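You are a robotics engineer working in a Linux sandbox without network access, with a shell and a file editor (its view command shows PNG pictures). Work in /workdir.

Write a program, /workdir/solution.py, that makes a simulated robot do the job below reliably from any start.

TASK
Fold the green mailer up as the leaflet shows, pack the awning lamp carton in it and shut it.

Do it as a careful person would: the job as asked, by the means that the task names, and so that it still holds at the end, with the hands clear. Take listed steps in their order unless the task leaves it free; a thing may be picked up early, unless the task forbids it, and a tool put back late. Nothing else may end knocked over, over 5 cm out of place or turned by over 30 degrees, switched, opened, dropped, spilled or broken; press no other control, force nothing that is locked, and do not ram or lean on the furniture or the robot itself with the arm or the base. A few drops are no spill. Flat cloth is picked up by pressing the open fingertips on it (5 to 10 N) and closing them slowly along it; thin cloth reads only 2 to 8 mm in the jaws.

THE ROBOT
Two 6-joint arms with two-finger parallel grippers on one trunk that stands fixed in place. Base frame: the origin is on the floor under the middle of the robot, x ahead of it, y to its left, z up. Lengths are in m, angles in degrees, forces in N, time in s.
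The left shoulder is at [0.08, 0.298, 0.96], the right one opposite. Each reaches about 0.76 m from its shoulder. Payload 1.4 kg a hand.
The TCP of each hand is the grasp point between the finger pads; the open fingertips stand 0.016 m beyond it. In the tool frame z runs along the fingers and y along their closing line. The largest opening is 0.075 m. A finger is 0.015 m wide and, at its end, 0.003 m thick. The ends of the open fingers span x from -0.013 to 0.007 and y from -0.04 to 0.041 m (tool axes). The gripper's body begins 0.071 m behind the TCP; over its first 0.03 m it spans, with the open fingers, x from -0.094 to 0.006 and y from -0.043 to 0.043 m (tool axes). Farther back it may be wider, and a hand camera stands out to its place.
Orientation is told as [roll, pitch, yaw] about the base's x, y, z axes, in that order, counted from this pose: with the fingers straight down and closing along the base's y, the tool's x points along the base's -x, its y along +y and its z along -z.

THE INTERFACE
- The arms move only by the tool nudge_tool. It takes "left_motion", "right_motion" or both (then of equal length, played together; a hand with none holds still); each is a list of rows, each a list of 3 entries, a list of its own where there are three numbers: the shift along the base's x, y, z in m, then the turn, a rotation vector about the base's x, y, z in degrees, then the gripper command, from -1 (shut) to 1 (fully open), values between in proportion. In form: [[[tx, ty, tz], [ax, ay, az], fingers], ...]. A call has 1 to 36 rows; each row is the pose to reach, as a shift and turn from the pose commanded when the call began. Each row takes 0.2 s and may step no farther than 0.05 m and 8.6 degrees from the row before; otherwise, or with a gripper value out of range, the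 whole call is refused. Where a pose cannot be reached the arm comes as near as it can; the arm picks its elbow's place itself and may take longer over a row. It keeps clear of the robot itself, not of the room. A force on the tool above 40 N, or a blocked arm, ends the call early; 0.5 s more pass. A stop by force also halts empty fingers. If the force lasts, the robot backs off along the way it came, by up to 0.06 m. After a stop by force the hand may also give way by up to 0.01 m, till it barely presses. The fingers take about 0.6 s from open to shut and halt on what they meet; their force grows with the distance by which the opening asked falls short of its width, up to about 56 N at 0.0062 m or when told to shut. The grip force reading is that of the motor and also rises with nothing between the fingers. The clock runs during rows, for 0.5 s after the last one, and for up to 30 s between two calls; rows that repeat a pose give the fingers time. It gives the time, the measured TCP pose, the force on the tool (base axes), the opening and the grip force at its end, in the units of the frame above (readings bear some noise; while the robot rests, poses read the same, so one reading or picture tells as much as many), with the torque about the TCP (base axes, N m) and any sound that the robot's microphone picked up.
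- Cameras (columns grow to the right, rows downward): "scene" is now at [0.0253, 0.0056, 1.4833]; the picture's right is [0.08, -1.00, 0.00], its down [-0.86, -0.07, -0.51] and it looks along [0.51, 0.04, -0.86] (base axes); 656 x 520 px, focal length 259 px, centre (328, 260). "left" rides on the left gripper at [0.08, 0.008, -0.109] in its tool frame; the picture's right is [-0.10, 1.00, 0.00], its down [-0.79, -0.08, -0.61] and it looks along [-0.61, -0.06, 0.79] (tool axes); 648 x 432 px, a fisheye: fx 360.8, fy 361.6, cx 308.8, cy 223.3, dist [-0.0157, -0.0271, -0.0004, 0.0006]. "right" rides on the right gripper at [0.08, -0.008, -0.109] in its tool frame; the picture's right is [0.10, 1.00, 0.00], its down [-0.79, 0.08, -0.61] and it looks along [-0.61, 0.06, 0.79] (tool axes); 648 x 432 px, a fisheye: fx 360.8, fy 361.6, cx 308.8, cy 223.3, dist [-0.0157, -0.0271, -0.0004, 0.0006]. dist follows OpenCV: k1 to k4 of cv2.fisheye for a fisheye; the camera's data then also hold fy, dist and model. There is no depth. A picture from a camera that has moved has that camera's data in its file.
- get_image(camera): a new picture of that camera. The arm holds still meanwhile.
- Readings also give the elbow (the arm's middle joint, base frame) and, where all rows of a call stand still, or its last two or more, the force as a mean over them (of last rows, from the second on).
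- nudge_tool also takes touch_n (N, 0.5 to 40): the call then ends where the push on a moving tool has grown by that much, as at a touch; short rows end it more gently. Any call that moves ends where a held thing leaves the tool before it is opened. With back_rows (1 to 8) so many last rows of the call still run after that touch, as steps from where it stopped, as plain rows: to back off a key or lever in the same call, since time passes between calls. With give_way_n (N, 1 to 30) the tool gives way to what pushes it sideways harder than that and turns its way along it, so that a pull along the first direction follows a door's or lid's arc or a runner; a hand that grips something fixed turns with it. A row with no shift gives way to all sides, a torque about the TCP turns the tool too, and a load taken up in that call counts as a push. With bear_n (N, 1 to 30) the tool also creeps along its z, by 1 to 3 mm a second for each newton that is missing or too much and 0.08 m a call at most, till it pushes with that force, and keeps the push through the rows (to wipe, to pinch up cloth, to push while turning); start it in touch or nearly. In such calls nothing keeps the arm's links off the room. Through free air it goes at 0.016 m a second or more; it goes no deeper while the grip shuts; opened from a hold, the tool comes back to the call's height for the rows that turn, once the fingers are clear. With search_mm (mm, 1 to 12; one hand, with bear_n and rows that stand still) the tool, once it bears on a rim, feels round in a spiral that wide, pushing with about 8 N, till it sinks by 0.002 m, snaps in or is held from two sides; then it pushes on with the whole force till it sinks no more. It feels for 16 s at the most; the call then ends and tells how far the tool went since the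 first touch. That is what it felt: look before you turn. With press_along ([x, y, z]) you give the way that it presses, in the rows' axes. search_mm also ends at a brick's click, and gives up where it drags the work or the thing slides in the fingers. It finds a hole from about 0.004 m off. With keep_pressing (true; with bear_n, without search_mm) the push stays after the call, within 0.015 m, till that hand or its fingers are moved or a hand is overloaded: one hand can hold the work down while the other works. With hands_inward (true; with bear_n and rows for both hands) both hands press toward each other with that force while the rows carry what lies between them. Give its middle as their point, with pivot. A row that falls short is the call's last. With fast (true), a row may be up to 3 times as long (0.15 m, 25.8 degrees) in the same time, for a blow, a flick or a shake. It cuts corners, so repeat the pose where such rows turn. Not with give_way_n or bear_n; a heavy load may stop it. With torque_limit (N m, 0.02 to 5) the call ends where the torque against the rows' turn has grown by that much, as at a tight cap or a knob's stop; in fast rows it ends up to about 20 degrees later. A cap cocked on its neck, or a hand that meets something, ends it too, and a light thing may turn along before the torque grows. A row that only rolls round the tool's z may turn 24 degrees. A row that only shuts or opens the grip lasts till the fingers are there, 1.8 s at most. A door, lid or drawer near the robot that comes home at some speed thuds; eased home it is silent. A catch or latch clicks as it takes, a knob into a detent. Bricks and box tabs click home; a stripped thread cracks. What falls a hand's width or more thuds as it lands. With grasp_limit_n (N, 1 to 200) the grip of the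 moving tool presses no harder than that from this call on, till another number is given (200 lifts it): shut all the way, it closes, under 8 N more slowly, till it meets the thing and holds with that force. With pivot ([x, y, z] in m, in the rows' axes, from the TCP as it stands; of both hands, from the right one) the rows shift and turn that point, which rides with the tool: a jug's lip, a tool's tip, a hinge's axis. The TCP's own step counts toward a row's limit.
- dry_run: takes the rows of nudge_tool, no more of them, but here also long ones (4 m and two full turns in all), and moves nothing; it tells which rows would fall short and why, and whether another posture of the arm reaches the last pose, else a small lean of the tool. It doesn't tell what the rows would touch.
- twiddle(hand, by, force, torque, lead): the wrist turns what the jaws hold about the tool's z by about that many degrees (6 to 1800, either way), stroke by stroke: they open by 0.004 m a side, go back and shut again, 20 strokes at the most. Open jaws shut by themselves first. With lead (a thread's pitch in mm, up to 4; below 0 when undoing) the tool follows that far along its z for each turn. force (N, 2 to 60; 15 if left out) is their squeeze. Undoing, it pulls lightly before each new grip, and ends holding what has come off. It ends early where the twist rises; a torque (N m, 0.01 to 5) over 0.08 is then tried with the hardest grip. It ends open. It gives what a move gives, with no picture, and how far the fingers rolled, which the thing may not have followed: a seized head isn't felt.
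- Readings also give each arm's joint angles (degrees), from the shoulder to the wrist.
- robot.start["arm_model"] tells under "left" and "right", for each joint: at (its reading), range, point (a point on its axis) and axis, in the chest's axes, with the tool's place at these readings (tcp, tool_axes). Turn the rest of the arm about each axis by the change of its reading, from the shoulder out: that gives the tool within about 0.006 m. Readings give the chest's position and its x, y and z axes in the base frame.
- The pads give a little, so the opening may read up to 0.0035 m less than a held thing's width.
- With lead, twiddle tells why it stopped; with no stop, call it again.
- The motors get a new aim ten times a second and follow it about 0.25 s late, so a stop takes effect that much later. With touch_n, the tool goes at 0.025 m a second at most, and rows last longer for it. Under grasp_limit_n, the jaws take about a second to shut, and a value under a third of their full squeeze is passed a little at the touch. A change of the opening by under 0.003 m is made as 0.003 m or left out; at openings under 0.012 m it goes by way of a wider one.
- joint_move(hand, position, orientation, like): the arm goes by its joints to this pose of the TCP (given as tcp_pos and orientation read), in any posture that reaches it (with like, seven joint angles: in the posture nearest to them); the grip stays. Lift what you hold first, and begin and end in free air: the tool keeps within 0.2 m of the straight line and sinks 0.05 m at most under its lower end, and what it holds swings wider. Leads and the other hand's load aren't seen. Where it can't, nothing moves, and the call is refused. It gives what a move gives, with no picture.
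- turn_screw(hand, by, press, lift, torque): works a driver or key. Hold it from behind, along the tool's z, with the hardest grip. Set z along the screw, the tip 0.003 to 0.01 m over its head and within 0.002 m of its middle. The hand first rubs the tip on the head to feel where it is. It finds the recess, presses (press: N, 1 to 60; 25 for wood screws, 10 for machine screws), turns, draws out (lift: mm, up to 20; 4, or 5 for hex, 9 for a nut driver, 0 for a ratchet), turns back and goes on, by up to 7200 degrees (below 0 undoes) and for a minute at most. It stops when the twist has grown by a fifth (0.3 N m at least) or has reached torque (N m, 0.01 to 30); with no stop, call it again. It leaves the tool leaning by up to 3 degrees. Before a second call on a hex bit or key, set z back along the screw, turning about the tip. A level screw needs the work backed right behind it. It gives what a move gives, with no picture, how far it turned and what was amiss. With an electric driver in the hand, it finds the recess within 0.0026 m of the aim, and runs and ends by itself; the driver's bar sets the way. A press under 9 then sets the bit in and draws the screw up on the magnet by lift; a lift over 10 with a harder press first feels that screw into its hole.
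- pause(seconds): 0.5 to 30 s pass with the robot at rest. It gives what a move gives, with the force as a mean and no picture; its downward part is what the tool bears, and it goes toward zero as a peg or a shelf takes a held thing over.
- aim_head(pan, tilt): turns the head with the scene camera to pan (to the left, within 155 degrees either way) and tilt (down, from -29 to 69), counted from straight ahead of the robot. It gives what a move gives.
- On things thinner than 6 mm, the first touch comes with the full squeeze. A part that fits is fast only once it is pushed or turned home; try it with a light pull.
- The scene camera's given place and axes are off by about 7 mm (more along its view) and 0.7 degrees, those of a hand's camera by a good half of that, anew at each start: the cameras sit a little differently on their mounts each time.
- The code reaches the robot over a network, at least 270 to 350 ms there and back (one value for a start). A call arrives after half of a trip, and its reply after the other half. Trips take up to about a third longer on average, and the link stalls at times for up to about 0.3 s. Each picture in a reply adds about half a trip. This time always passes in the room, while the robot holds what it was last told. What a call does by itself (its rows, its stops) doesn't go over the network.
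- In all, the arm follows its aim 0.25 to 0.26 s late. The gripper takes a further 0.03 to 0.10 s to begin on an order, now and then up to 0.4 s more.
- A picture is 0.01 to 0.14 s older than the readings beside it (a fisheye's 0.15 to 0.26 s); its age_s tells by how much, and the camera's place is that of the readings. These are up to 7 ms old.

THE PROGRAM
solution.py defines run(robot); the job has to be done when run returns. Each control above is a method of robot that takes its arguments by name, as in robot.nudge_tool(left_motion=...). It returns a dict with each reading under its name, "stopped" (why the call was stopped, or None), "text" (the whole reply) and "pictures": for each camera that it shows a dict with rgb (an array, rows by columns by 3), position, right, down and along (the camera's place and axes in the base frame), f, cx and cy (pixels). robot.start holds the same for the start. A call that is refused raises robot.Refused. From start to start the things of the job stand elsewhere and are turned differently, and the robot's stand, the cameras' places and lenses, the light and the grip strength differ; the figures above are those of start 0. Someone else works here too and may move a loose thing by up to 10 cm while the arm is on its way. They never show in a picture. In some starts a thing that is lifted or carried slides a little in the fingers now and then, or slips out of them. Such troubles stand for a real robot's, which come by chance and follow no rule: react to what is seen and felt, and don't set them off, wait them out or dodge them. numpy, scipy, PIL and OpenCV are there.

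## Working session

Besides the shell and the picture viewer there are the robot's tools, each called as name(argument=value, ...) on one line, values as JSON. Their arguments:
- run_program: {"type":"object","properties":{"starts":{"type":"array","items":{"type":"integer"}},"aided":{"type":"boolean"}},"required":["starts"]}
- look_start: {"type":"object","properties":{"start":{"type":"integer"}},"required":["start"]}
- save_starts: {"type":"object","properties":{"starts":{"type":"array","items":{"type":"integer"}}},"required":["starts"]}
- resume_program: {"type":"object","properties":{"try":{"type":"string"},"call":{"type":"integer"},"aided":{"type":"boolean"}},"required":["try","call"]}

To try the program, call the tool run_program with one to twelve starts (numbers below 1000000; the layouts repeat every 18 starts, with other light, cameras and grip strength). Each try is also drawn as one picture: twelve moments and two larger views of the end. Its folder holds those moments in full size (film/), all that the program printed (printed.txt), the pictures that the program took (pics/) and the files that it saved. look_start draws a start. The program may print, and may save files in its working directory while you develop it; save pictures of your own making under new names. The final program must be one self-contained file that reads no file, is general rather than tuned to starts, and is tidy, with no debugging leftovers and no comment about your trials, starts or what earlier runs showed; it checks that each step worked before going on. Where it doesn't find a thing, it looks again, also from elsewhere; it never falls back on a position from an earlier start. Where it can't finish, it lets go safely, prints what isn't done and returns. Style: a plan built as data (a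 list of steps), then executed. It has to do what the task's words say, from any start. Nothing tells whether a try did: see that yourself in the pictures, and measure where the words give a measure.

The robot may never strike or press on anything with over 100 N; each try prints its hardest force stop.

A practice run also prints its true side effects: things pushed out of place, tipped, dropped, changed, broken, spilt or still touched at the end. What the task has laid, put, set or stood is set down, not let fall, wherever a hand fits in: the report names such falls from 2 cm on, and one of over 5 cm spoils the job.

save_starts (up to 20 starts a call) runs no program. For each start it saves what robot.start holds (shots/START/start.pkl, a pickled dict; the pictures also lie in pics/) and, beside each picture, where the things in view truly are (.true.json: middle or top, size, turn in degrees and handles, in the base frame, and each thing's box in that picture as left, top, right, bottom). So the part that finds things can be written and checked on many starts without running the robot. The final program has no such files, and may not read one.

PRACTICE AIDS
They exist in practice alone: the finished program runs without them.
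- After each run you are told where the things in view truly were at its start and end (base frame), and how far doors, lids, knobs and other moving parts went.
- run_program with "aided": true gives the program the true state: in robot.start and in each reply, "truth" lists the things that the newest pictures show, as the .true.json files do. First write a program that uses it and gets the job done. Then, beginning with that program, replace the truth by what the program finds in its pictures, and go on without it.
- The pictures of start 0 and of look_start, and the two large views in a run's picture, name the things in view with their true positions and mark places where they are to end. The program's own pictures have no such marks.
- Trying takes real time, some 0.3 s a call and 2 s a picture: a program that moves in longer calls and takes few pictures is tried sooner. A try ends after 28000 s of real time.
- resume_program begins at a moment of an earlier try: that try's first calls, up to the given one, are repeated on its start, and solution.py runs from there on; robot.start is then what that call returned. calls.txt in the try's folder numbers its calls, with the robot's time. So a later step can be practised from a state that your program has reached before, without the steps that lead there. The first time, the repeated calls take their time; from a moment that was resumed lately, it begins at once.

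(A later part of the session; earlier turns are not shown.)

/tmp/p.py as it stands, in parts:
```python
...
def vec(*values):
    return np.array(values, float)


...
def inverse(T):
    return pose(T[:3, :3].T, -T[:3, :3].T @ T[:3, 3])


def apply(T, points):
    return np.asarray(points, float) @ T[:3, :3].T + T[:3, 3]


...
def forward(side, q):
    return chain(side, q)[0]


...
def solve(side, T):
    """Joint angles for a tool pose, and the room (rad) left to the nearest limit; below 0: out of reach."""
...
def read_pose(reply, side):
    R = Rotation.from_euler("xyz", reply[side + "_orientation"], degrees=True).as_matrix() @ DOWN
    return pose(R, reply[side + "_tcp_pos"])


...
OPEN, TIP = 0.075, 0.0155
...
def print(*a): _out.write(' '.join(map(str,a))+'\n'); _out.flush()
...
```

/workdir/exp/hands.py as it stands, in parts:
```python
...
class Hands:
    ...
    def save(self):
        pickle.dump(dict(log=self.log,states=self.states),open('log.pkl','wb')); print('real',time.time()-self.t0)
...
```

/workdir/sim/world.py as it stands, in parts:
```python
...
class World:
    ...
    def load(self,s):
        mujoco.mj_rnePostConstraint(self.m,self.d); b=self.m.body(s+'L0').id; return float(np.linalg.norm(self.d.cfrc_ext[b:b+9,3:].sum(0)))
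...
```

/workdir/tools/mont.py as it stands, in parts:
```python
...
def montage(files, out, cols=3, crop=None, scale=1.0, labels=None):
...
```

run_program(starts=[13,2,4,22,16], aided=true)

```text
start 13: the program ran to its end; ended at 100 s after 40 calls; force stops 0; side effects: none; picture: runs/017_start13/film.png
truly, at the start (base frame, m): green mailer middle [0.307, 0.184, 0.741], turned -85.0 degrees; awning lamp carton middle [0.704, -0.133, 0.756], turned 59.0 degrees; green mailer inside top [0.311, 0.184, 0.743], turned -85.0 degrees; green mailer front wall middle [0.21, 0.175, 0.741], turned to 0.0 degrees (shut 90.0, open 0.0); green mailer back wall middle [0.405, 0.192, 0.741], turned to -0.0 degrees (shut 90.0, open 0.0); green mailer right outer wall middle [0.319, 0.044, 0.741], turned to 0.0 degrees (shut 90.0, open 0.0); green mailer left outer wall middle [0.295, 0.323, 0.741], turned to 0.0 degrees (shut 90.0, open 0.0); green mailer right front ear middle [0.223, 0.041, 0.741], turned to -0.0 degrees (shut 90.0, open 0.0); green mailer left front ear middle [0.199, 0.31, 0.741], turned to -0.0 degrees (shut 90.0, open 0.0); green mailer right wall top middle [0.322, 0.01, 0.741], turned to 0.0 degrees (shut 90.0, open 0.0); green mailer left wall top middle [0.292, 0.358, 0.741], turned to 0.0 degrees (shut 90.0, open 0.0); green mailer right back ear middle [0.415, 0.058, 0.741], turned to 0.0 degrees (shut 90.0, open 0.0); green mailer left back ear middle [0.392, 0.326, 0.741], turned to 0.0 degrees (shut 90.0, open 0.0); green mailer right inner wall middle [0.325, -0.025, 0.741], turned to 0.0 degrees (shut 90.0, open 0.0); green mailer left inner wall middle [0.289, 0.392, 0.741], turned to 0.0 degrees (shut 90.0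, open 0.0); green mailer lid middle [0.501, 0.201, 0.741], turned to -0.0 degrees (shut 90.0, open 0.0)
truly, at the end (base frame, m): green mailer middle [0.308, 0.179, 0.741], turned -88.0 degrees; awning lamp carton middle [0.704, -0.133, 0.756], turned 59.0 degrees; green mailer inside top [0.312, 0.179, 0.743], turned -88.0 degrees; green mailer left back ear middle [0.401, 0.316, 0.742], turned to 0.2 degrees (shut 90.0, open 0.0); green mailer front wall middle [0.21, 0.176, 0.742], turned to 0.2 degrees (shut 90.0, open 0.0); green mailer left wall top middle [0.303, 0.353, 0.742], turned to 0.0 degrees (shut 90.0, open 0.0); green mailer left outer wall middle [0.304, 0.318, 0.741], turned to -0.0 degrees (shut 90.0, open 0.0); green mailer left inner wall middle [0.302, 0.388, 0.742], turned to 0.0 degrees (shut 90.0, open 0.0); green mailer left lid wing middle [0.5, 0.305, 0.746], turned to 10.4 degrees (shut 90.0, open 0.0); green mailer back wall middle [0.406, 0.182, 0.741], turned to -0.0 degrees (shut 90.0, open 0.0); green mailer right outer wall middle [0.312, 0.039, 0.742], turned to 0.0 degrees (shut 90.0, open 0.0); green mailer right front ear middle [0.216, 0.041, 0.742], turned to 0.0 degrees (shut 90.0, open 0.0); green mailer left front ear middle [0.207, 0.31, 0.742], turned to 0.0 degrees (shut 90.0, open 0.0); green mailer right wall top middle [0.314, 0.004, 0.742], turned to -0.0 degrees (shut 90.0, open 0.0); green mailer right back ear middle [0.409, 0.047, 0.742], turned to 0.0 degrees (shut 90.0, open 0.0); green mailer lid middle [0.503, 0.184, 0.741], turned to 0.0 degrees (shut 90.0, open 0.0)
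truly, parts that move: green mailer front wall turns from 90 (shut) to 0 (open) degrees: 0 at the start, 0 to 0.2 on the way, 0.2 at the end; green mailer back wall turns from 90 (shut) to 0 (open) degrees: -0 at the start, -0 to -0 on the way, -0 at the end; green mailer right outer wall turns from 90 (shut) to 0 (open) degrees: 0 at the start, 0 to 0 on the way, 0 at the end; green mailer left outer wall turns from 90 (shut) to 0 (open) degrees: 0 at the start, 0 to 0 on the way, -0 at the end; green mailer right front ear turns from 90 (shut) to 0 (open) degrees: -0 at the start, -0 to -0 on the way, 0 at the end; green mailer left front ear turns from 90 (shut) to 0 (open) degrees: -0 at the start, -0 to -0 on the way, 0 at the end; green mailer right wall top turns from 90 (shut) to 0 (open) degrees: 0 at the start, 0 to 0 on the way, -0 at the end; green mailer left wall top turns from 90 (shut) to 0 (open) degrees: 0 at the start, 0 to 0 on the way, 0 at the end

start 2: the program ran to its end; ended at 95 s after 40 calls; force stops 0; side effects: none; picture: runs/017_start2/film.png
truly, at the start (base frame, m): green mailer middle [0.342, 0.139, 0.741], turned -78.0 degrees; awning lamp carton middle [0.614, -0.012, 0.756], turned 179.0 degrees; green mailer inside top [0.346, 0.139, 0.743], turned -78.0 degrees; green mailer left outer wall middle [0.314, 0.276, 0.741], turned to 0.0 degrees (shut 90.0, open 0.0); green mailer left wall top middle [0.308, 0.31, 0.741], turned to 0.0 degrees (shut 90.0, open 0.0); green mailer left back ear middle [0.41, 0.29, 0.741], turned to 0.0 degrees (shut 90.0, open 0.0); green mailer left front ear middle [0.221, 0.251, 0.741], turned to -0.0 degrees (shut 90.0, open 0.0); green mailer left inner wall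 middle [0.301, 0.344, 0.741], turned to 0.0 degrees (shut 90.0, open 0.0); green mailer back wall middle [0.439, 0.158, 0.741], turned to -0.0 degrees (shut 90.0, open 0.0); green mailer front wall middle [0.247, 0.119, 0.741], turned to 0.0 degrees (shut 90.0, open 0.0); green mailer left lid wing middle [0.51, 0.296, 0.741], turned to 0.0 degrees (shut 90.0, open 0.0); green mailer lid middle [0.533, 0.177, 0.741], turned to -0.0 degrees (shut 90.0, open 0.0); green mailer right outer wall middle [0.37, 0.001, 0.741], turned to 0.0 degrees (shut 90.0, open 0.0); green mailer right back ear middle [0.464, 0.026, 0.741], turned to 0.0 degrees (shut 90.0, open 0.0); green mailer right front ear middle [0.274, -0.013, 0.741], turned to -0.0 degrees (shut 90.0, open 0.0); green mailer right wall top middle [0.377, -0.033, 0.741], turned to 0.0 degrees (shut 90.0, open 0.0)
truly, at the end (base frame, m): green mailer middle [0.343, 0.134, 0.741], turned -81.0 degrees; awning lamp carton middle [0.614, -0.012, 0.756], turned 180.0 degrees; green mailer inside top [0.347, 0.135, 0.743], turned -81.0 degrees; green mailer left back ear middle [0.417, 0.282, 0.742], turned to 0.1 degrees (shut 90.0, open 0.0); green mailer front wall middle [0.246, 0.119, 0.742], turned to 0.0 degrees (shut 90.0, open 0.0); green mailer left wall top middle [0.315, 0.307, 0.742], turned to 0.0 degrees (shut 90.0, open 0.0); green mailer left outer wall middle [0.321, 0.272, 0.742], turned to 0.0 degrees (shut 90.0, open 0.0); green mailer left inner wall middle [0.31, 0.341, 0.742], turned to -0.0 degrees (shut 90.0, open 0.0); green mailer left lid wing middle [0.518, 0.283, 0.748], turned to 15.1 degrees (shut 90.0, open 0.0); green mailer back wall middle [0.44, 0.149, 0.741], turned to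 -0.0 degrees (shut 90.0, open 0.0); green mailer right outer wall middle [0.364, -0.004, 0.742], turned to 0.0 degrees (shut 90.0, open 0.0); green mailer right front ear middle [0.268, -0.014, 0.742], turned to 0.0 degrees (shut 90.0, open 0.0); green mailer left front ear middle [0.226, 0.252, 0.742], turned to 0.0 degrees (shut 90.0, open 0.0); green mailer right wall top middle [0.37, -0.039, 0.742], turned to -0.0 degrees (shut 90.0, open 0.0); green mailer lid middle [0.535, 0.164, 0.741], turned to -0.0 degrees (shut 90.0, open 0.0); green mailer right back ear middle [0.459, 0.016, 0.742], turned to 0.0 degrees (shut 90.0, open 0.0)
truly, parts that move: green mailer left outer wall turns from 90 (shut) to 0 (open) degrees: 0 at the start, 0 to 0 on the way, 0 at the end; green mailer left wall top turns from 90 (shut) to 0 (open) degrees: 0 at the start, 0 to 0 on the way, 0 at the end; green mailer left back ear turns from 90 (shut) to 0 (open) degrees: 0 at the start, 0 to 0.1 on the way, 0.1 at the end; green mailer left front ear turns from 90 (shut) to 0 (open) degrees: -0 at the start, -0 to -0 on the way, 0 at the end; green mailer left inner wall turns from 90 (shut) to 0 (open) degrees: 0 at the start, 0 to 0 on the way, -0 at the end; green mailer back wall turns from 90 (shut) to 0 (open) degrees: -0 at the start, -0.1 to -0 on the way, -0 at the end; green mailer front wall turns from 90 (shut) to 0 (open) degrees: 0 at the start, 0 to 0 on the way, 0 at the end; green mailer left lid wing turns from 90 (shut) to 0 (open) degrees: 0 at the start, 0 to 42.5 on the way, 15.1 at the end

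start 4: the program ran to its end; ended at 181 s after 34 calls; force stops 1, the hardest at 46 N; side effects: none; picture: runs/017_start4/film.png
truly, at the start (base frame, m): green mailer middle [0.422, 0.079, 0.741], turned -110.0 degrees; awning lamp carton middle [0.738, -0.245, 0.756], turned -81.0 degrees; green mailer inside top [0.426, 0.078, 0.743], turned -110.0 degrees; green mailer front wall middle [0.33, 0.112, 0.741], turned to 0.0 degrees (shut 90.0, open 0.0); green mailer left front ear middle [0.376, 0.239, 0.741], turned to -0.0 degrees (shut 90.0, open 0.0); green mailer right front ear middle [0.286, -0.016, 0.741], turned to -0.0 degrees (shut 90.0, open 0.0); green mailer left outer wall middle [0.469, 0.211, 0.741], turned to 0.0 degrees (shut 90.0, open 0.0); green mailer right outer wall middle [0.376, -0.053, 0.741], turned to 0.0 degrees (shut 90.0, open 0.0); green mailer left wall top middle [0.481, 0.244, 0.741], turned to 0.0 degrees (shut 90.0, open 0.0); green mailer back wall middle [0.515, 0.046, 0.741], turned to -0.0 degrees (shut 90.0, open 0.0); green mailer right wall top middle [0.364, -0.086, 0.741], turned to 0.0 degrees (shut 90.0, open 0.0); green mailer left inner wall middle [0.492, 0.276, 0.741], turned to 0.0 degrees (shut 90.0, open 0.0); green mailer left back ear middle [0.559, 0.174, 0.741], turned to 0.0 degrees (shut 90.0, open 0.0); green mailer right inner wall middle [0.352, -0.118, 0.741], turned to 0.0 degrees (shut 90.0, open 0.0); green mailer right back ear middle [0.468, -0.08, 0.741], turned to 0.0 degrees (shut 90.0, open 0.0); green mailer lid middle [0.606, 0.014, 0.741], turned to -0.0 degrees (shut 90.0, open 0.0)
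truly, at the end (base frame, m): green mailer middle [0.493, 0.025, 0.742], turned -125.0 degrees; awning lamp carton middle [0.752, -0.265, 0.756], turned -85.0 degrees; green mailer inside top [0.497, 0.023, 0.743], turned -125.0 degrees; green mailer front wall middle [0.413, 0.081, 0.744], turned to 5.2 degrees (shut 90.0, open 0.0); green mailer right outer wall middle [0.413, -0.09, 0.742], turned to 0.0 degrees (shut 90.0, open 0.0); green mailer back wall middle [0.574, -0.031, 0.741], turned to -0.0 degrees (shut 90.0, open 0.0); green mailer right front ear middle [0.337, -0.03, 0.744], turned to 0.0 degrees (shut 90.0, open 0.0); green mailer right wall top middle [0.394, -0.118, 0.742], turned to -0.0 degrees (shut 90.0, open 0.0); green mailer left front ear middle [0.491, 0.191, 0.744], turned to 0.1 degrees (shut 90.0, open 0.0); green mailer right back ear middle [0.496, -0.141, 0.742], turned to 0.0 degrees (shut 90.0, open 0.0); green mailer right inner wall middle [0.374, -0.147, 0.742], turned to 0.0 degrees (shut 90.0, open 0.0); green mailer left outer wall middle [0.573, 0.14, 0.742], turned to 0.0 degrees (shut 90.0, open 0.0); green mailer left back ear middle [0.65, 0.081, 0.742], turned to 0.0 degrees (shut 90.0, open 0.0); green mailer left wall top middle [0.593, 0.169, 0.742], turned to -0.0 degrees (shut 90.0, open 0.0); green mailer lid middle [0.653, -0.086, 0.741], turned to 0.0 degrees (shut 90.0, open 0.0); green mailer right lid wing middle [0.585, -0.186, 0.742], turned to 0.1 degrees (shut 90.0, open 0.0)
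truly, parts that move: green mailer front wall turns from 90 (shut) to 0 (open) degrees: 0 at the start, 0 to 9.2 on the way, 5.2 at the end; green mailer left front ear turns from 90 (shut) to 0 (open) degrees: -0 at the start, -0 to 0.1 on the way, 0.1 at the end; green mailer right front ear turns from 90 (shut) to 0 (open) degrees: -0 at the start, -0 to -0 on the way, 0 at the end; green mailer left outer wall turns from 90 (shut) to 0 (open) degrees: 0 at the start, 0 to 0.1 on the way, 0 at the end; green mailer right outer wall turns from 90 (shut) to 0 (open) degrees: 0 at the start, 0 to 0.3 on the way, 0 at the end; green mailer left wall top turns from 90 (shut) to 0 (open) degrees: 0 at the start, 0 to 0 on the way, -0 at the end; green mailer back wall turns from 90 (shut) to 0 (open) degrees: -0 at the start, -0 to -0 on the way, -0 at the end; green mailer right wall top turns from 90 (shut) to 0 (open) degrees: 0 at the start, 0 to 0 on the way, -0 at the end
solution.py:23: RuntimeWarning: invalid value encountered in divide
  return np.asarray(v, float) / np.linalg.norm(v)

start 22: the program ran to its end; ended at 70 s after 33 calls; force stops 0; side effects: none; picture: runs/017_start22/film.png
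truly, at the start (base frame, m): green mailer middle [0.422, 0.079, 0.741], turned -110.0 degrees; awning lamp carton middle [0.738, -0.245, 0.756], turned -81.0 degrees; green mailer inside top [0.426, 0.078, 0.743], turned -110.0 degrees; green mailer front wall middle [0.33, 0.112, 0.741], turned to 0.0 degrees (shut 90.0, open 0.0); green mailer left front ear middle [0.376, 0.239, 0.741], turned to -0.0 degrees (shut 90.0, open 0.0); green mailer right front ear middle [0.286, -0.016, 0.741], turned to -0.0 degrees (shut 90.0, open 0.0); green mailer left outer wall middle [0.469, 0.211, 0.741], turned to 0.0 degrees (shut 90.0, open 0.0); green mailer left wall top middle [0.481, 0.244, 0.741], turned to 0.0 degrees (shut 90.0, open 0.0); green mailer right outer wall middle [0.376, -0.053, 0.741], turned to 0.0 degrees (shut 90.0, open 0.0); green mailer left inner wall middle [0.492, 0.276, 0.741], turned to 0.0 degrees (shut 90.0, open 0.0); green mailer back wall middle [0.515, 0.046, 0.741], turned to -0.0 degrees (shut 90.0, open 0.0); green mailer right wall top middle [0.364, -0.086, 0.741], turned to 0.0 degrees (shut 90.0, open 0.0); green mailer left back ear middle [0.559, 0.174, 0.741], turned to 0.0 degrees (shut 90.0, open 0.0); green mailer right inner wall middle [0.352, -0.118, 0.741], turned to 0.0 degrees (shut 90.0, open 0.0); green mailer right back ear middle [0.468, -0.08, 0.741], turned to 0.0 degrees (shut 90.0, open 0.0); green mailer lid middle [0.606, 0.014, 0.741], turned to -0.0 degrees (shut 90.0, open 0.0)
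truly, at the end (base frame, m): green mailer middle [0.417, 0.05, 0.741], turned -108.0 degrees; awning lamp carton middle [0.738, -0.245, 0.756], turned -81.0 degrees; green mailer inside top [0.42, 0.049, 0.743], turned -108.0 degrees; green mailer back wall middle [0.51, 0.02, 0.742], turned to 0.0 degrees (shut 90.0, open 0.0); green mailer front wall middle [0.323, 0.081, 0.742], turned to 0.0 degrees (shut 90.0, open 0.0); green mailer right outer wall middle [0.374, -0.083, 0.742], turned to 0.0 degrees (shut 90.0, open 0.0); green mailer right back ear middle [0.467, -0.108, 0.742], turned to 0.0 degrees (shut 90.0, open 0.0); green mailer right front ear middle [0.283, -0.048, 0.742], turned to 0.0 degrees (shut 90.0, open 0.0); green mailer right wall top middle [0.363, -0.116, 0.742], turned to -0.0 degrees (shut 90.0, open 0.0); green mailer left outer wall middle [0.46, 0.184, 0.741], turned to -0.0 degrees (shut 90.0, open 0.0); green mailer left back ear middle [0.55, 0.149, 0.742], turned to 0.0 degrees (shut 90.0, open 0.0); green mailer left front ear middle [0.366, 0.209, 0.742], turned to 0.0 degrees (shut 90.0, open 0.0); green mailer right inner wall middle [0.352, -0.149, 0.742], turned to -0.0 degrees (shut 90.0, open 0.0); green mailer left wall top middle [0.47, 0.217, 0.742], turned to 0.5 degrees (shut 90.0, open 0.0); green mailer lid middle [0.602, -0.009, 0.742], turned to -0.0 degrees (shut 90.0, open 0.0); green mailer right lid wing middle [0.566, -0.124, 0.742], turned to 0.0 degrees (shut 90.0, open 0.0)
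truly, parts that move: green mailer front wall turns from 90 (shut) to 0 (open) degrees: 0 at the start, 0 to 0 on the way, 0 at the end; green mailer left front ear turns from 90 (shut) to 0 (open) degrees: -0 at the start, -0 to -0 on the way, 0 at the end; green mailer right front ear turns from 90 (shut) to 0 (open) degrees: -0 at the start, -0 to -0 on the way, 0 at the end; green mailer left outer wall turns from 90 (shut) to 0 (open) degrees: 0 at the start, 0 to 0 on the way, -0 at the end; green mailer left wall top turns from 90 (shut) to 0 (open) degrees: 0 at the start, -0.3 to 0.5 on the way, 0.5 at the end; green mailer right outer wall turns from 90 (shut) to 0 (open) degrees: 0 at the start, 0 to 0 on the way, 0 at the end; green mailer left inner wall turns from 90 (shut) to 0 (open) degrees: 0 at the start, -0.2 to 0.7 on the way, 0.5 at the end; green mailer back wall turns from 90 (shut) to 0 (open) degrees: -0 at the start, -0.1 to -0 on the way, 0 at the end

start 16: the program ran to its end; ended at 81 s after 27 calls; force stops 0; side effects: none; picture: runs/017_start16/film.png
truly, at the start (base frame, m): green mailer middle [0.32, 0.164, 0.741], turned -64.0 degrees; awning lamp carton middle [0.633, -0.252, 0.756], turned -169.0 degrees; green mailer inside top [0.324, 0.166, 0.743], turned -64.0 degrees; green mailer back wall middle [0.409, 0.207, 0.741], turned to -0.0 degrees (shut 90.0, open 0.0); green mailer left outer wall middle [0.259, 0.29, 0.741], turned to 0.0 degrees (shut 90.0, open 0.0); green mailer left back ear middle [0.348, 0.328, 0.741], turned to 0.0 degrees (shut 90.0, open 0.0); green mailer front wall middle [0.232, 0.121, 0.741], turned to 0.0 degrees (shut 90.0, open 0.0); green mailer lid middle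 [0.495, 0.249, 0.741], turned to -0.0 degrees (shut 90.0, open 0.0); green mailer right outer wall middle [0.382, 0.038, 0.741], turned to 0.0 degrees (shut 90.0, open 0.0); green mailer left wall top middle [0.244, 0.321, 0.741], turned to 0.0 degrees (shut 90.0, open 0.0); green mailer right back ear middle [0.466, 0.085, 0.741], turned to 0.0 degrees (shut 90.0, open 0.0); green mailer left front ear middle [0.174, 0.243, 0.741], turned to -0.0 degrees (shut 90.0, open 0.0); green mailer left lid wing middle [0.444, 0.358, 0.741], turned to 0.0 degrees (shut 90.0, open 0.0); green mailer right wall top middle [0.397, 0.007, 0.741], turned to 0.0 degrees (shut 90.0, open 0.0); green mailer left inner wall middle [0.229, 0.352, 0.741], turned to 0.0 degrees (shut 90.0, open 0.0); green mailer right front ear middle [0.292, 0.0, 0.741], turned to -0.0 degrees (shut 90.0, open 0.0)
truly, at the end (base frame, m): green mailer middle [0.322, 0.163, 0.741], turned -68.0 degrees; awning lamp carton middle [0.633, -0.252, 0.756], turned -169.0 degrees; green mailer inside top [0.325, 0.164, 0.743], turned -68.0 degrees; green mailer left lid wing middle [0.468, 0.322, 0.764], turned to 103.7 degrees (shut 90.0, open 0.0); green mailer back wall middle [0.412, 0.2, 0.741], turned to -0.0 degrees (shut 90.0, open 0.0); green mailer left back ear middle [0.359, 0.324, 0.742], turned to 0.1 degrees (shut 90.0, open 0.0); green mailer right back ear middle [0.463, 0.075, 0.742], turned to 0.0 degrees (shut 90.0, open 0.0); green mailer right outer wall middle [0.375, 0.033, 0.742], turned to 0.0 degrees (shut 90.0, open 0.0); green mailer lid middle [0.501, 0.237, 0.741], turned to 0.0 degrees (shut 90.0, open 0.0); green mailer front wall middle [0.231, 0.125, 0.742], turned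 to 0.0 degrees (shut 90.0, open 0.0); green mailer right wall top middle [0.388, 0.001, 0.742], turned to 0.0 degrees (shut 90.0, open 0.0); green mailer right lid wing middle [0.549, 0.126, 0.742], turned to 0.2 degrees (shut 90.0, open 0.0); green mailer left outer wall middle [0.268, 0.292, 0.741], turned to -0.0 degrees (shut 90.0, open 0.0); green mailer right front ear middle [0.284, 0.001, 0.742], turned to 0.0 degrees (shut 90.0, open 0.0); green mailer right inner wall middle [0.402, -0.031, 0.742], turned to 0.0 degrees (shut 90.0, open 0.0); green mailer tuck flap middle [0.587, 0.273, 0.742], turned to 0.1 degrees (shut 90.0, open 0.0)
truly, parts that move: green mailer back wall turns from 90 (shut) to 0 (open) degrees: -0 at the start, -0.1 to -0 on the way, -0 at the end; green mailer left outer wall turns from 90 (shut) to 0 (open) degrees: 0 at the start, 0 to 0 on the way, -0 at the end; green mailer left back ear turns from 90 (shut) to 0 (open) degrees: 0 at the start, 0 to 0.1 on the way, 0.1 at the end; green mailer front wall turns from 90 (shut) to 0 (open) degrees: 0 at the start, 0 to 0 on the way, 0 at the end; green mailer lid turns from 90 (shut) to 0 (open) degrees: -0 at the start, -0 to -0 on the way, 0 at the end; green mailer right outer wall turns from 90 (shut) to 0 (open) degrees: 0 at the start, 0 to 0 on the way, 0 at the end; green mailer left wall top turns from 90 (shut) to 0 (open) degrees: 0 at the start, 0 to 0 on the way, 0 at the end; green mailer right back ear turns from 90 (shut) to 0 (open) degrees: 0 at the start, 0 to 0 on the way, 0 at the end
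```

```bash
cd /workdir && for s in 13 2 4 22 16; do echo "#### $s"; cut -c1-170 runs/017_start$s/log.txt | grep -v '^==' | head -22; done
```

```text
#### 13
   option 1 of 11 0.038
   look left 105 0.38 [ 0.7  0.3 -0.8  0.8  2.  -0.2] moved [0.3 0.4 1.6]
   look left 93 0.43 [ 0.9  0.3 -0.8  0.8  2.  -0.3] moved [-1.4  0.2 -0. ]
[8] tilted t=15 box 306,183,-86 l[-115,203,18]w50 LW=43
[10] pried left wing t=17 box 306,183,-86 l[-139,202,72]w75 LW=16
   option 9 of 12 0.0
   force 6.7
   look right 217 0.46 [-1.   1.6  0.   1.8  0.7  1. ] moved [ 13.5   4.5 -17.4]
[14] holds t=27 box 306,183,-86 l[-135,201,70]w75 r[-1,-33,4]w50 LW=16
   travel spare 0.0 [np.float64(0.062), np.float64(-0.009)]
   NO ROOM left [ 25.  78. -55.   2.  47.  32.]
   look left 104 0.44 [ 0.8  0.1 -1.1  0.3  2.4 -0.6] moved [0.7 3.8 2.4]
[18] half t=38 box 308,179,-88 l[-129,98,104]w0 r[-4,-34,4]w50 LW=17
[20] lifted t=42 box 308,179,-88 l[-120,-21,83]w0 r[-4,-34,4]w50 LW=17?
[22] left t=45 box 308,179,-88 l[-180,127,98]w0 r[-4,-34,4]w50 LW=17
   travel spare 0.0 [np.float64(0.012), np.float64(-0.038)]
   NO ROOM left [ 20.  81. -58.  -2.  49.  28.]
   look left 108 0.44 [ 0.5  0.8 -0.6  1.2  2.3 -0.3] moved [ 4.  -7.1 -6.4]
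[26] under t=51 box 308,179,-88 l[-70,195,4]w0 r[-5,-34,4]w50 LW=10
[28] 95 t=55 box 308,179,-88 l[-67,49,54]w0 r[-5,-34,4]w50 LW=10
[30] 135 t=57 box 308,179,-88 l[-70,9,36]w0 r[-5,-34,4]w50 LW=10
[32] down t=60 box 308,179,-88 l[-76,3,7]w0 r[-5,-34,4]w50 LW=10
#### 2
   option 3 of 11 0.031
   look left 96 0.38 [ 0.5  0.6 -1.   1.7  0.8 -0.1] moved [-1.9 -2.7 -0.5]
   look left 88 0.44 [ 0.8  0.6 -1.   1.6  0.8 -0.3] moved [-2.5  1.1  0.4]
[8] tilted t=14 box 342,137,-79 l[-117,201,21]w45 LW=42
[10] pried left wing t=16 box 341,137,-79 l[-141,202,73]w75 LW=13
   option 11 of 12 0.002
   force 7.3
   look right 245 0.49 [ 1.6 -0.3  1.2 -3.4  2.5 -1.5] moved [-6.7 -2.1  5.4]
[14] holds t=26 box 342,137,-79 l[-136,202,71]w75 r[-6,-28,10]w50 LW=13
   look left 106 0.54 [ 0.6  0.4 -1.2  1.4  1.2 -0.7] moved [2.1 2.4 2.2]
[18] half t=36 box 343,135,-80 l[-131,103,102]w0 r[-7,-27,10]w50 LW=17
[20] lifted t=39 box 343,135,-80 l[-123,-17,83]w0 r[-7,-27,10]w50 LW=17
[22] left t=42 box 343,135,-80 l[-177,135,96]w0 r[-7,-27,10]w50 LW=17
   look left 95 0.36 [ 0.8  0.5 -1.3  1.2  1.1 -0.7] moved [-1.6  0.5 -0.5]
[26] under t=47 box 343,134,-81 l[-76,193,8]w0 r[-7,-26,10]w50 LW=15
[28] 95 t=51 box 343,134,-81 l[-69,46,54]w0 r[-7,-26,10]w50 LW=15
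[30] 135 t=53 box 343,134,-81 l[-70,5,38]w0 r[-7,-26,10]w50 LW=15
[32] down t=56 box 343,134,-81 l[-73,-5,10]w0 r[-7,-26,10]w50 LW=15
   settle -14.3 mm 5.8 + 0.0 N
[33] settled t=56 box 343,134,-81 l[-73,-5,10]w0 r[-7,-26,10]w50 LW=15
   settle -14.3 mm 5.8 + 0.0 N
[34] settled t=56 box 343,134,-81 l[-73,-5,10]w0 r[-7,-26,10]w50 LW=15
#### 4
   option 0 of 1 -0.025
   look left 106 0.47 [ 2.1  0.8 -0.9  1.3  0.8 -4.6] moved [-9.4  3.5 -0.7]
   look left 96 0.4 [ 2.2  0.8 -0.9  1.5  0.4 -4.6] moved [-1.7 -0.1  0.1]
   NO ROOM left [-20.  66. -28.   2.  -0. -90.]
[8] tilted t=17 box 425,77,-110 l[-44,-85,13]w43 front=6
   NO ROOM left [-20.  66. -28.   2.  -0. -90.]
[10] pried front t=19 box 440,67,-113 l[-38,-138,78]w75 front=6
   force 10
   look right 181 0.35 [ 0.3 -1.1  1.4 -1.6  1.2  0.7] moved [-0.8  0.8  3.4]
[14] holds t=27 box 440,67,-113 l[-39,-128,75]w75 r[41,22,8]w0 front=6
   look left 112 0.49 [ 2.1  0.7 -0.2  0.8  1.7 -4.9] moved [ 4.3 -2.6  0.2]
   TEXT 17 stopped in row 34 (left hand): the force on the tool passed its limit at 46 N (the readings are from after the stop); the commanded pose is now the measured on
[18] sweep front t=39 box 482,41,-125 l[-40,-136,4]w0 r[36,1,10]w0 front=9
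   settle nan mm 0.0 + nan N
[19] swept front t=39 box 482,41,-125 l[-40,-136,4]w0 r[36,1,10]w0 front=9
[21] eased t=43 box 491,28,-124 l[-21,-181,20]w0 r[31,-13,10]w0 front=9
[24] held 30 t=77 box 492,27,-124 l[-42,-107,5]w0 r[30,-15,10]w0 
[26] eased t=79 box 492,27,-125 l[-20,-182,21]w0 r[31,-14,10]w0 front=5
[31] held 90 t=175 box 493,25,-125 l[-41,-107,5]w0 r[29,-17,10]w0 
[33] left t=179 box 493,25,-125 l[-19,-186,131]w0 r[29,-17,10]w0 front=5
real 639
#### 22
   look left 156 0.59 [ 1.7  1.4 -2.3  2.5  2.3 -5. ] moved [-0.9 -0.8  0.3]
   look left 166 0.7 [ 2.2  1.4 -2.2  1.8  2.5 -4.5] moved [-4.   1.6 -0. ]
[8] tilted t=15 box 421,74,-109 l[-191,-39,12]w31 
[10] pried left inner t=18 box 421,74,-109 l[-222,-38,73]w75 
   force 10
   look right 190 0.32 [ 0.3 -1.   1.4 -1.6  1.4  0.7] moved [0.3 1.2 2.1]
[14] holds t=27 box 421,74,-109 l[-219,-39,74]w75 r[41,-1,7]w0 
   look left 156 0.49 [ 2.1  1.4 -2.   3.2  2.6 -5.8] moved [ 4.8 -4.3  2.3]
[18] sweep left outer t=39 box 416,50,-108 l[-125,-38,46]w0 r[27,-4,6]w0 
   settle -10.9 mm 2.3 + 0.0 N
[19] swept left outer t=39 box 416,50,-108 l[-125,-38,46]w0 r[27,-4,6]w0 
[21] left t=43 box 416,50,-108 l[-241,-33,91]w0 r[27,-4,6]w0 
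   option 0 of 7 0.002
   travel spare 0.0 [np.float64(0.025), np.float64(-0.028)]
   look left 158 0.56 [ 1.1  0.8 -2.6  3.4  2.3 -6.5] moved [4.6 5.6 5.9]
[25] over t=54 box 416,50,-108 l[-82,-36,53]w54 r[27,-4,6]w0 
[27] half t=57 box 417,50,-108 l[-91,-34,35]w38 r[27,-5,6]w0 
[29] squeezed t=62 box 417,50,-108 l[-105,-32,22]w0 r[27,-5,6]w0 
[31] rolled t=64 box 417,50,-108 l[-108,-25,90]w35 r[27,-5,6]w0 
real 205
#### 16
   option 1 of 11 0.015
   look left 92 0.38 [ 0.1 -0.3  0.7 -1.1  0.1  0.8] moved [-0.4  1.6 -0.6]
   look left 84 0.5 [-0.1 -0.4  0.7 -1.1 -0.   0.7] moved [ 0.6 -0.1  0.3]
[8] tilted t=14 box 320,162,-64 l[-113,204,17]w50 LW=42
[10] pried left wing t=17 box 320,162,-64 l[-136,205,74]w75 LW=16
   option 1 of 12 0.035
   force 8.9
   look right 171 0.37 [-0.1 -0.5  1.3 -0.7  0.5 -1.9] moved [ 3.5  1.2 -2.1]
[14] holds t=26 box 320,162,-64 l[-131,205,71]w75 r[28,46,4]w0 LW=16
   look left 120 0.29 [ 0.5 -0.3  0.9 -1.   0.9  0.7] moved [-1.2 -1.   0.5]
[18] sweep left wing t=38 box 322,163,-68 l[-75,195,7]w0 r[25,46,4]w0 LW=172
   settle -0.6 mm 4.6 + 0.0 N
[19] swept left wing t=38 box 322,163,-68 l[-75,195,7]w0 r[25,46,4]w0 LW=172
[21] eased t=41 box 322,163,-68 l[-142,192,29]w0 r[25,46,4]w0 LW=95
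[24] held 30 t=75 box 322,163,-68 l[-71,192,7]w0 r[25,46,4]w0 LW=172
[26] left t=79 box 322,163,-68 l[-158,193,121]w0 r[25,46,4]w0 LW=104
real 229
```

```bash
cd /workdir && ls runs/017_start22/pics | head -20; ls runs/017_start2/pics | grep png | tr '\n' ' '; cat tools/mont.py; python3 - <<'E'
import sys; sys.path.insert(0,'/workdir/tools')
from PIL import Image
import glob
a=sorted(glob.glob('/workdir/runs/017_start22/pics/*_left.png')); b=sorted(glob.glob('/workdir/runs/017_start2/pics/*_left.png'))
print(a,b)
W=Image.new('RGB',(1296,864))
for i,f in enumerate([a[2],a[3],b[2],b[3]]): W.paste(Image.open(f),(648*(i%2),432*(i//2)))
W.save('/workdir/out/m.png')
E
```

```text
000_left.json
000_left.png
000_right.json
000_right.png
000_scene.json
000_scene.png
004_left.json
004_left.png
006_left.json
006_left.png
013_scene.json
013_scene.png
015_right.json
015_right.png
018_scene.json
018_scene.png
020_left.json
020_left.png
023_scene.json
023_scene.png
000_left.png 000_right.png 000_scene.png 003_left.png 006_left.png 012_scene.png 014_right.png 017_scene.png 019_left.png 022_scene.png 024_scene.png 026_scene.png 028_left.png 030_scene.png 032_scene.png 034_scene.png 036_scene.png 037_scene.png 038_scene.png 041_scene.png 044_scene.png import sys, numpy as np
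from PIL import Image, ImageDraw
def montage(files, out, cols=3, crop=None, scale=1.0, labels=None):
    ims=[]
    for i,f in enumerate(files):
        im=Image.open(f).convert('RGB') if isinstance(f,str) else Image.fromarray(f)
        if crop: im=im.crop(crop)
        if scale!=1: im=im.resize((int(im.width*scale),int(im.height*scale)),Image.LANCZOS)
        d=ImageDraw.Draw(im); t=labels[i] if labels else (f if isinstance(f,str) else str(i))
        d.rectangle((0,0,6*len(t)+4,12),fill=(0,0,0)); d.text((2,0),t,fill=(255,255,0))
        ims.append(im)
    w=max(i.width for i in ims); h=max(i.height for i in ims)
    rows=(len(ims)+cols-1)//cols
    M=Image.new('RGB',(w*cols,h*rows))
    for k,im in enumerate(ims): M.paste(im,((k%cols)*w,(k//cols)*h))
    M.save(out)
['/workdir/runs/017_start22/pics/000_left.png', '/workdir/runs/017_start22/pics/004_left.png', '/workdir/runs/017_start22/pics/006_left.png', '/workdir/runs/017_start22/pics/020_left.png', '/workdir/runs/017_start22/pics/028_left.png'] ['/workdir/runs/017_start2/pics/000_left.png', '/workdir/runs/017_start2/pics/003_left.png', '/workdir/runs/017_start2/pics/006_left.png', '/workdir/runs/017_start2/pics/019_left.png', '/workdir/runs/017_start2/pics/028_left.png']
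```

View /workdir/out/m.png

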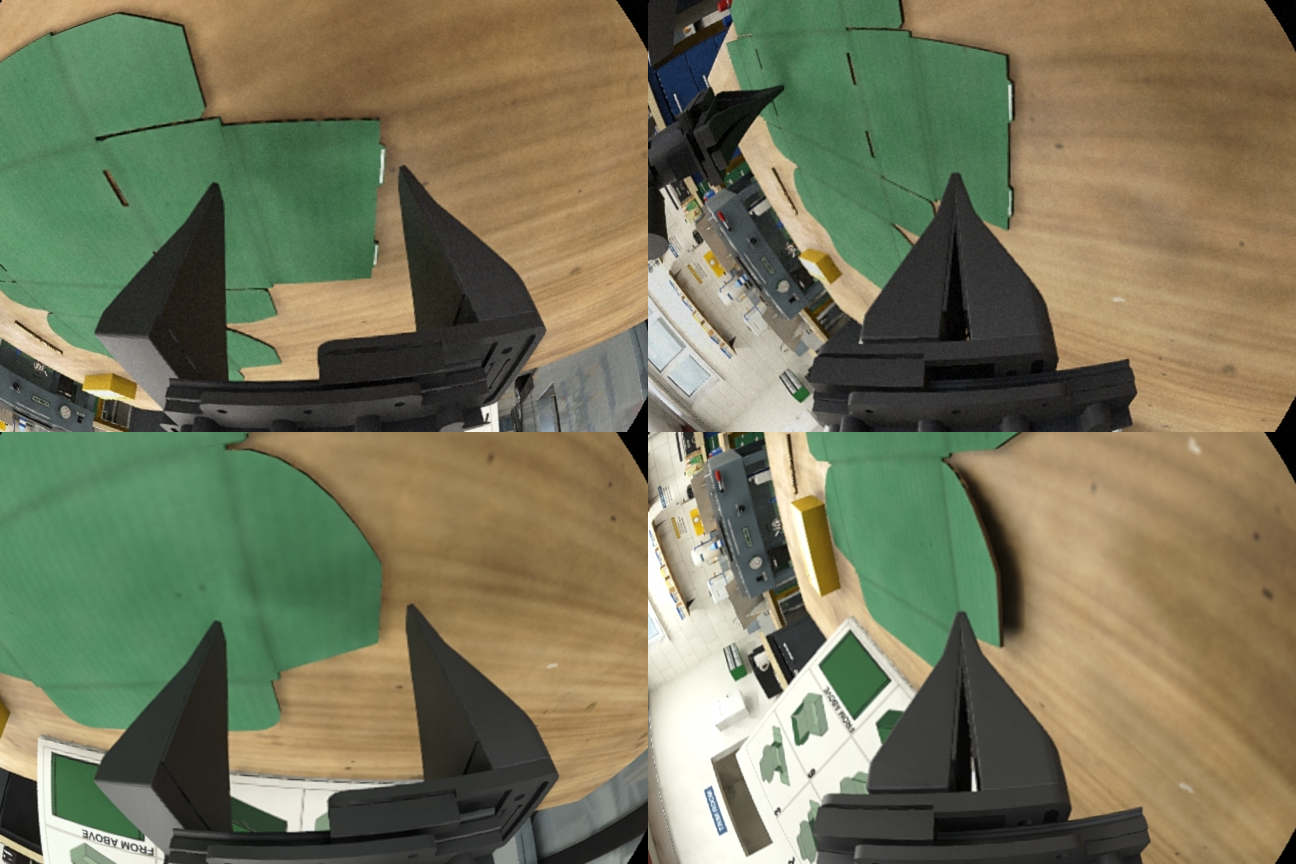

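```bash
cd /workdir && ls runs/017_start16/film; cat src/cam.py; python3 - <<'E'
import sys; sys.path.insert(0,'/workdir/tools')
from mont import *
import glob
f=sorted(glob.glob('/workdir/runs/017_start16/film/*.png')); print(Image.open(f[5]).size)
g=sorted(glob.glob('/workdir/runs/017_start2/film/*.png')); print(g)
montage([f[4],f[5],g[3],g[4]],'/workdir/out/m.png',cols=2)
E
```

```text
00_0s.png
01_6s.png
02_14s.png
03_22s.png
04_27s.png
05_38s.png
06_38s.png
07_39s.png
08_41s.png
09_76s.png
10_79s.png
11_81s.png


class View:
    """A picture with its lens; `T` is the camera's pose as the robot reads it."""

    def __init__(self, picture):
        self.rgb = np.asarray(picture["rgb"])
        axes = np.column_stack([picture["right"], picture["down"], picture["along"]])
        self.T = pose(Rotation.from_matrix(axes).as_matrix(), picture["position"])
        self.focal = vec(picture["f"], picture.get("fy", picture["f"]))
        self.centre = vec(picture["cx"], picture["cy"])
        self.dist = np.asarray(picture["dist"]) if picture.get("model") == "fisheye" else None

    def bend(self, angle):
        a2 = angle * angle
        return angle * (1 + a2 * (self.dist[0] + a2 * (self.dist[1] + a2 * (self.dist[2] + a2 * self.dist[3]))))

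    def pixels(self, points):
        """Pixels of points that are given in the camera's own frame."""
        if self.dist is None:
            return points[..., :2] / np.maximum(points[..., 2:], 1e-3) * self.focal + self.centre
        r = np.maximum(np.linalg.norm(points[..., :2], axis=-1, keepdims=True), 1e-9)
        angle = np.minimum(np.arctan2(r, points[..., 2:]), 1.45)
        return points[..., :2] / r * self.bend(angle) * self.focal + self.centre

    def rays(self, pixels):
        """Directions, in the camera's own frame, in which pixels look."""
        xy = (np.asarray(pixels, float) - self.centre) / self.focal
        if self.dist is None:
            d = np.concatenate([xy, np.ones_like(xy[..., :1])], -1)
            return d / np.linalg.norm(d, axis=-1, keepdims=True)
        r = np.maximum(np.linalg.norm(xy, axis=-1, keepdims=True), 1e-9)
        grid = np.linspace(0, 1.45, 300)
        angle = np.interp(r, self.bend(grid), grid)
        return np.concatenate([xy / r * np.sin(angle), np.cos(angle)], -1)
(640, 400)
['/workdir/runs/017_start2/film/00_0s.png', '/workdir/runs/017_start2/film/01_14s.png', '/workdir/runs/017_start2/film/02_17s.png', '/workdir/runs/017_start2/film/03_26s.png', '/workdir/runs/017_start2/film/04_36s.png', '/workdir/runs/017_start2/film/05_42s.png', '/workdir/runs/017_start2/film/06_47s.png', '/workdir/runs/017_start2/film/07_54s.png', '/workdir/runs/017_start2/film/08_57s.png', '/workdir/runs/017_start2/film/09_88s.png', '/workdir/runs/017_start2/film/10_88s.png', '/workdir/runs/017_start2/film/11_95s.png']
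```

View /workdir/out/m.png

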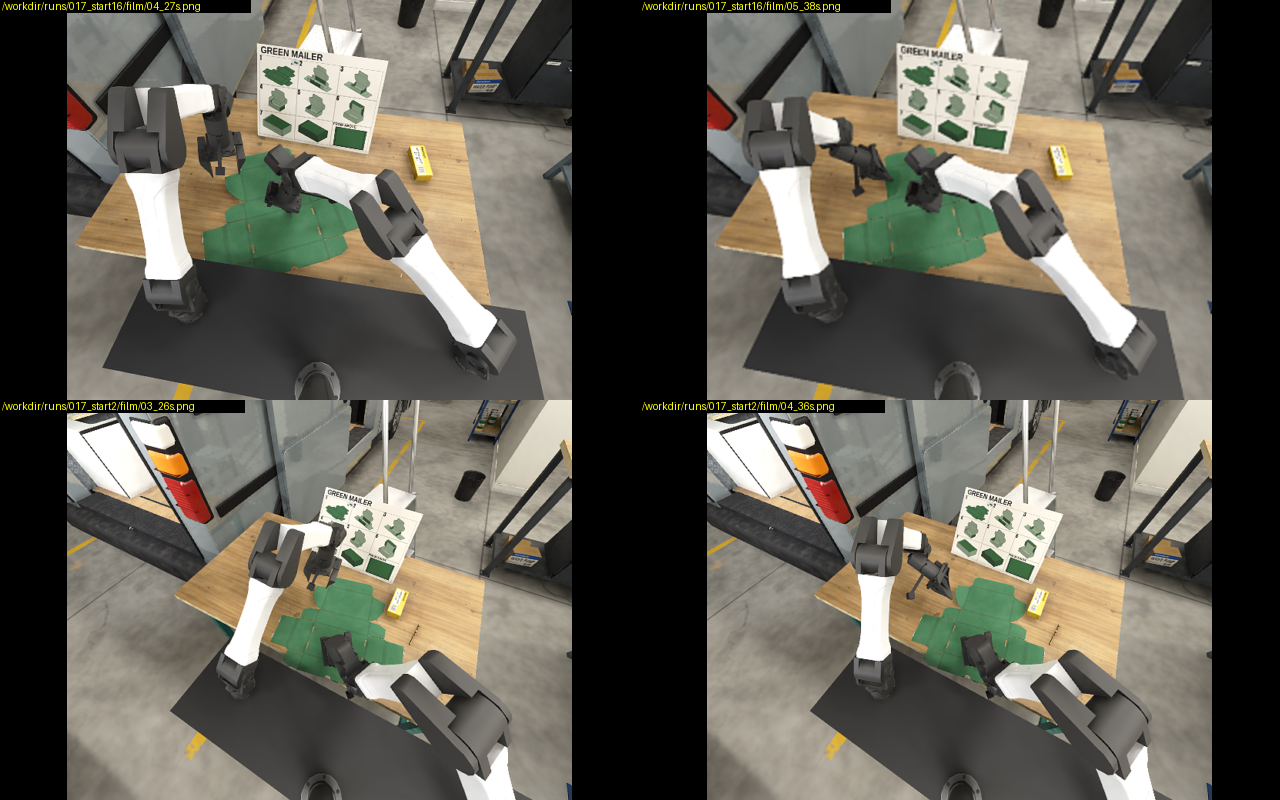

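```bash
cd /workdir && cat > tools/lg.py <<'E'
"""usage: lg.py run side a b : measured finger tips in the box frame"""
import sys,pickle
for f in ['kin','cam','model','body','motion']: exec(open(f'/workdir/src/{f}.py').read())
np.set_printoptions(precision=1,suppress=True,linewidth=170)
L=pickle.load(open(f'/workdir/runs/{sys.argv[1]}/log.pkl','rb'))['log']; s=sys.argv[2]
for e in L:
    r=e['r']
    if int(sys.argv[3])<=e['call']<=int(sys.argv[4]) and s+'_opening' in r:
        q=solve(s,read_pose(r,s))[0]; T=inverse(e['box'])@forward(s,q+e['offset'][s]); W=inverse(e['box'])@forward(s,e['want'][s]+e['offset'][s]); w=r[s+'_opening']
        print(e['call'],'tips',apply(T,vec(0,w/2,TIP))*1e3,apply(T,vec(0,-w/2,TIP))*1e3,'err',(apply(T,vec(0,0,TIP))-apply(W,vec(0,0,TIP)))*1e3,'w',round(w*1e3,1),'sq',r[s+'_gripper_force'],'F',e['box'][:3,:3].T@r[s+'_wrist_force'],{k:round(v) for k,v in e['angles'].items() if abs(v)>2})
E
python3 tools/lg.py 017_start22 left 3 9; echo; python3 tools/lg.py 017_start2 left 3 22; echo; python3 tools/lg.py 017_start16 left 15 24
```

```text
4 tips [-241.7  -45.2   18.7] [-166.8  -44.7   21.7] err [ 1.4 -4.9  0.2] w 74.9 sq 0.1 F [-1.   0.7  2.2] {}
6 tips [-242.9  -38.1   -1.2] [-168.   -39.2    1.1] err [ 0.9 -2.3 -3. ] w 74.9 sq 0.0 F [-2.2  0.1 15. ] {}
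7 tips [-242.6  -39.8   -0.7] [-181.5  -40.3    1.1] err [-1.  -2.  -2.7] w 61.1 sq 11.0 F [-2.9  1.6 15.2] {}
8 tips [-203.8  -39.1   20.8] [-179.1  -39.7    2.6] err [ 12.8  -2.2 -13.8] w 30.7 sq 0.1 F [ 1.2  1.1 12.8] {}
9 tips [-258.9  -38.1   80.2] [-185.3  -38.8   66.4] err [-4.3 -1.5 -4.4] w 74.9 sq 0.0 F [ 0.7 -2.  -2.4] {}

4 tips [-156.4  199.9   18.6] [-81.4 199.7  21. ] err [-1.7 -5.2 -0.1] w 75.0 sq 0.0 F [-1.1  1.1  1.9] {}
6 tips [-156.3  204.1   -0.6] [-81.4 203.9   1.7] err [-1.7 -1.  -2.4] w 75.0 sq 0.0 F [-1.7 -0.4 17.2] {}
7 tips [-152.   201.5   -0.2] [-98.4 202.4   1.5] err [-3.5 -1.1 -2.3] w 53.7 sq 10.7 F [-2.2 -0.6 16.8] {}
8 tips [-134.1  200.7   35.1] [-99.3 201.6   6.6] err [-0.2 -2.3 -2.3] w 45.0 sq 13.8 F [-3.8 -3.8 13.6] {'left wing': 42}
9 tips [-177.5  201.2   80.7] [-104.1  203.6   65.3] err [-8.2 -1.7 -4.7] w 75.0 sq 0.0 F [ 1.8  6.6 -0.1] {'left wing': 13}
11 tips [-172.6  202.4   77.8] [-98.8 203.9  64.7] err [-3.1 -0.9 -6.5] w 75.0 sq 0.1 F [1.7 5.5 0. ] {'left wing': 13}
13 tips [-172.8  201.2   77.9] [-99.  202.7  64.8] err [-3.1 -1.1 -6.4] w 75.0 sq 0.0 F [ 1.2  5.5 -1. ] {'left wing': 13}
15 tips [-177.9  181.6   54.8] [-177.9  181.6   54.8] err [-3.3 -0.4  0.8] w 0.0 sq 40.9 F [-0.6  0.6  0.6] {'left wing': 13}
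17 tips [-130.6  102.6  101.8] [-130.6  102.6  101.8] err [ 2.1 -7.3 -3.8] w 0.0 sq 40.4 F [-1.1  4.8 -1.4] {'left wing': 17}
19 tips [-123.   -17.3   83.1] [-123.   -17.3   83.1] err [  3.7 -11.5  -3. ] w 0.0 sq 40.8 F [-0.7  3.6 -2.7] {'left wing': 17}
21 tips [-176.6  135.5   96.2] [-176.6  135.5   96.2] err [-2.9  4.1  3. ] w 0.0 sq 40.2 F [ 1.8 -5.9  0.6] {'left wing': 17}

15 tips [-168.   204.    55.1] [-168.   204.    55.1] err [-4.1 -1.  -0.1] w 0.0 sq 38.9 F [-0.2  0.2  0.7] {'left wing': 16}
17 tips [-74.7 194.7   6.6] [-74.7 194.7   6.6] err [-2.4 -3.5 -0.9] w 0.0 sq 38.5 F [-2.5 -2.3  7.6] {'left wing': 172}
20 tips [-142.5  192.3   29.3] [-142.5  192.3   29.3] err [-2.2 -1.1  2.7] w 0.0 sq 38.3 F [ 2.1 -4.9  1.7] {'left wing': 95}
22 tips [-71.3 191.8   7.1] [-71.3 191.8   7.1] err [ 1.1 -6.4 -0.4] w 0.0 sq 38.5 F [-1.2  0.3  6.6] {'left wing': 172}
23 tips [-71.2 191.9   7. ] [-71.2 191.9   7. ] err [ 1.1 -6.3 -0.6] w 0.0 sq 38.4 F [-2.  -0.8  8.7] {'left wing': 172}
```

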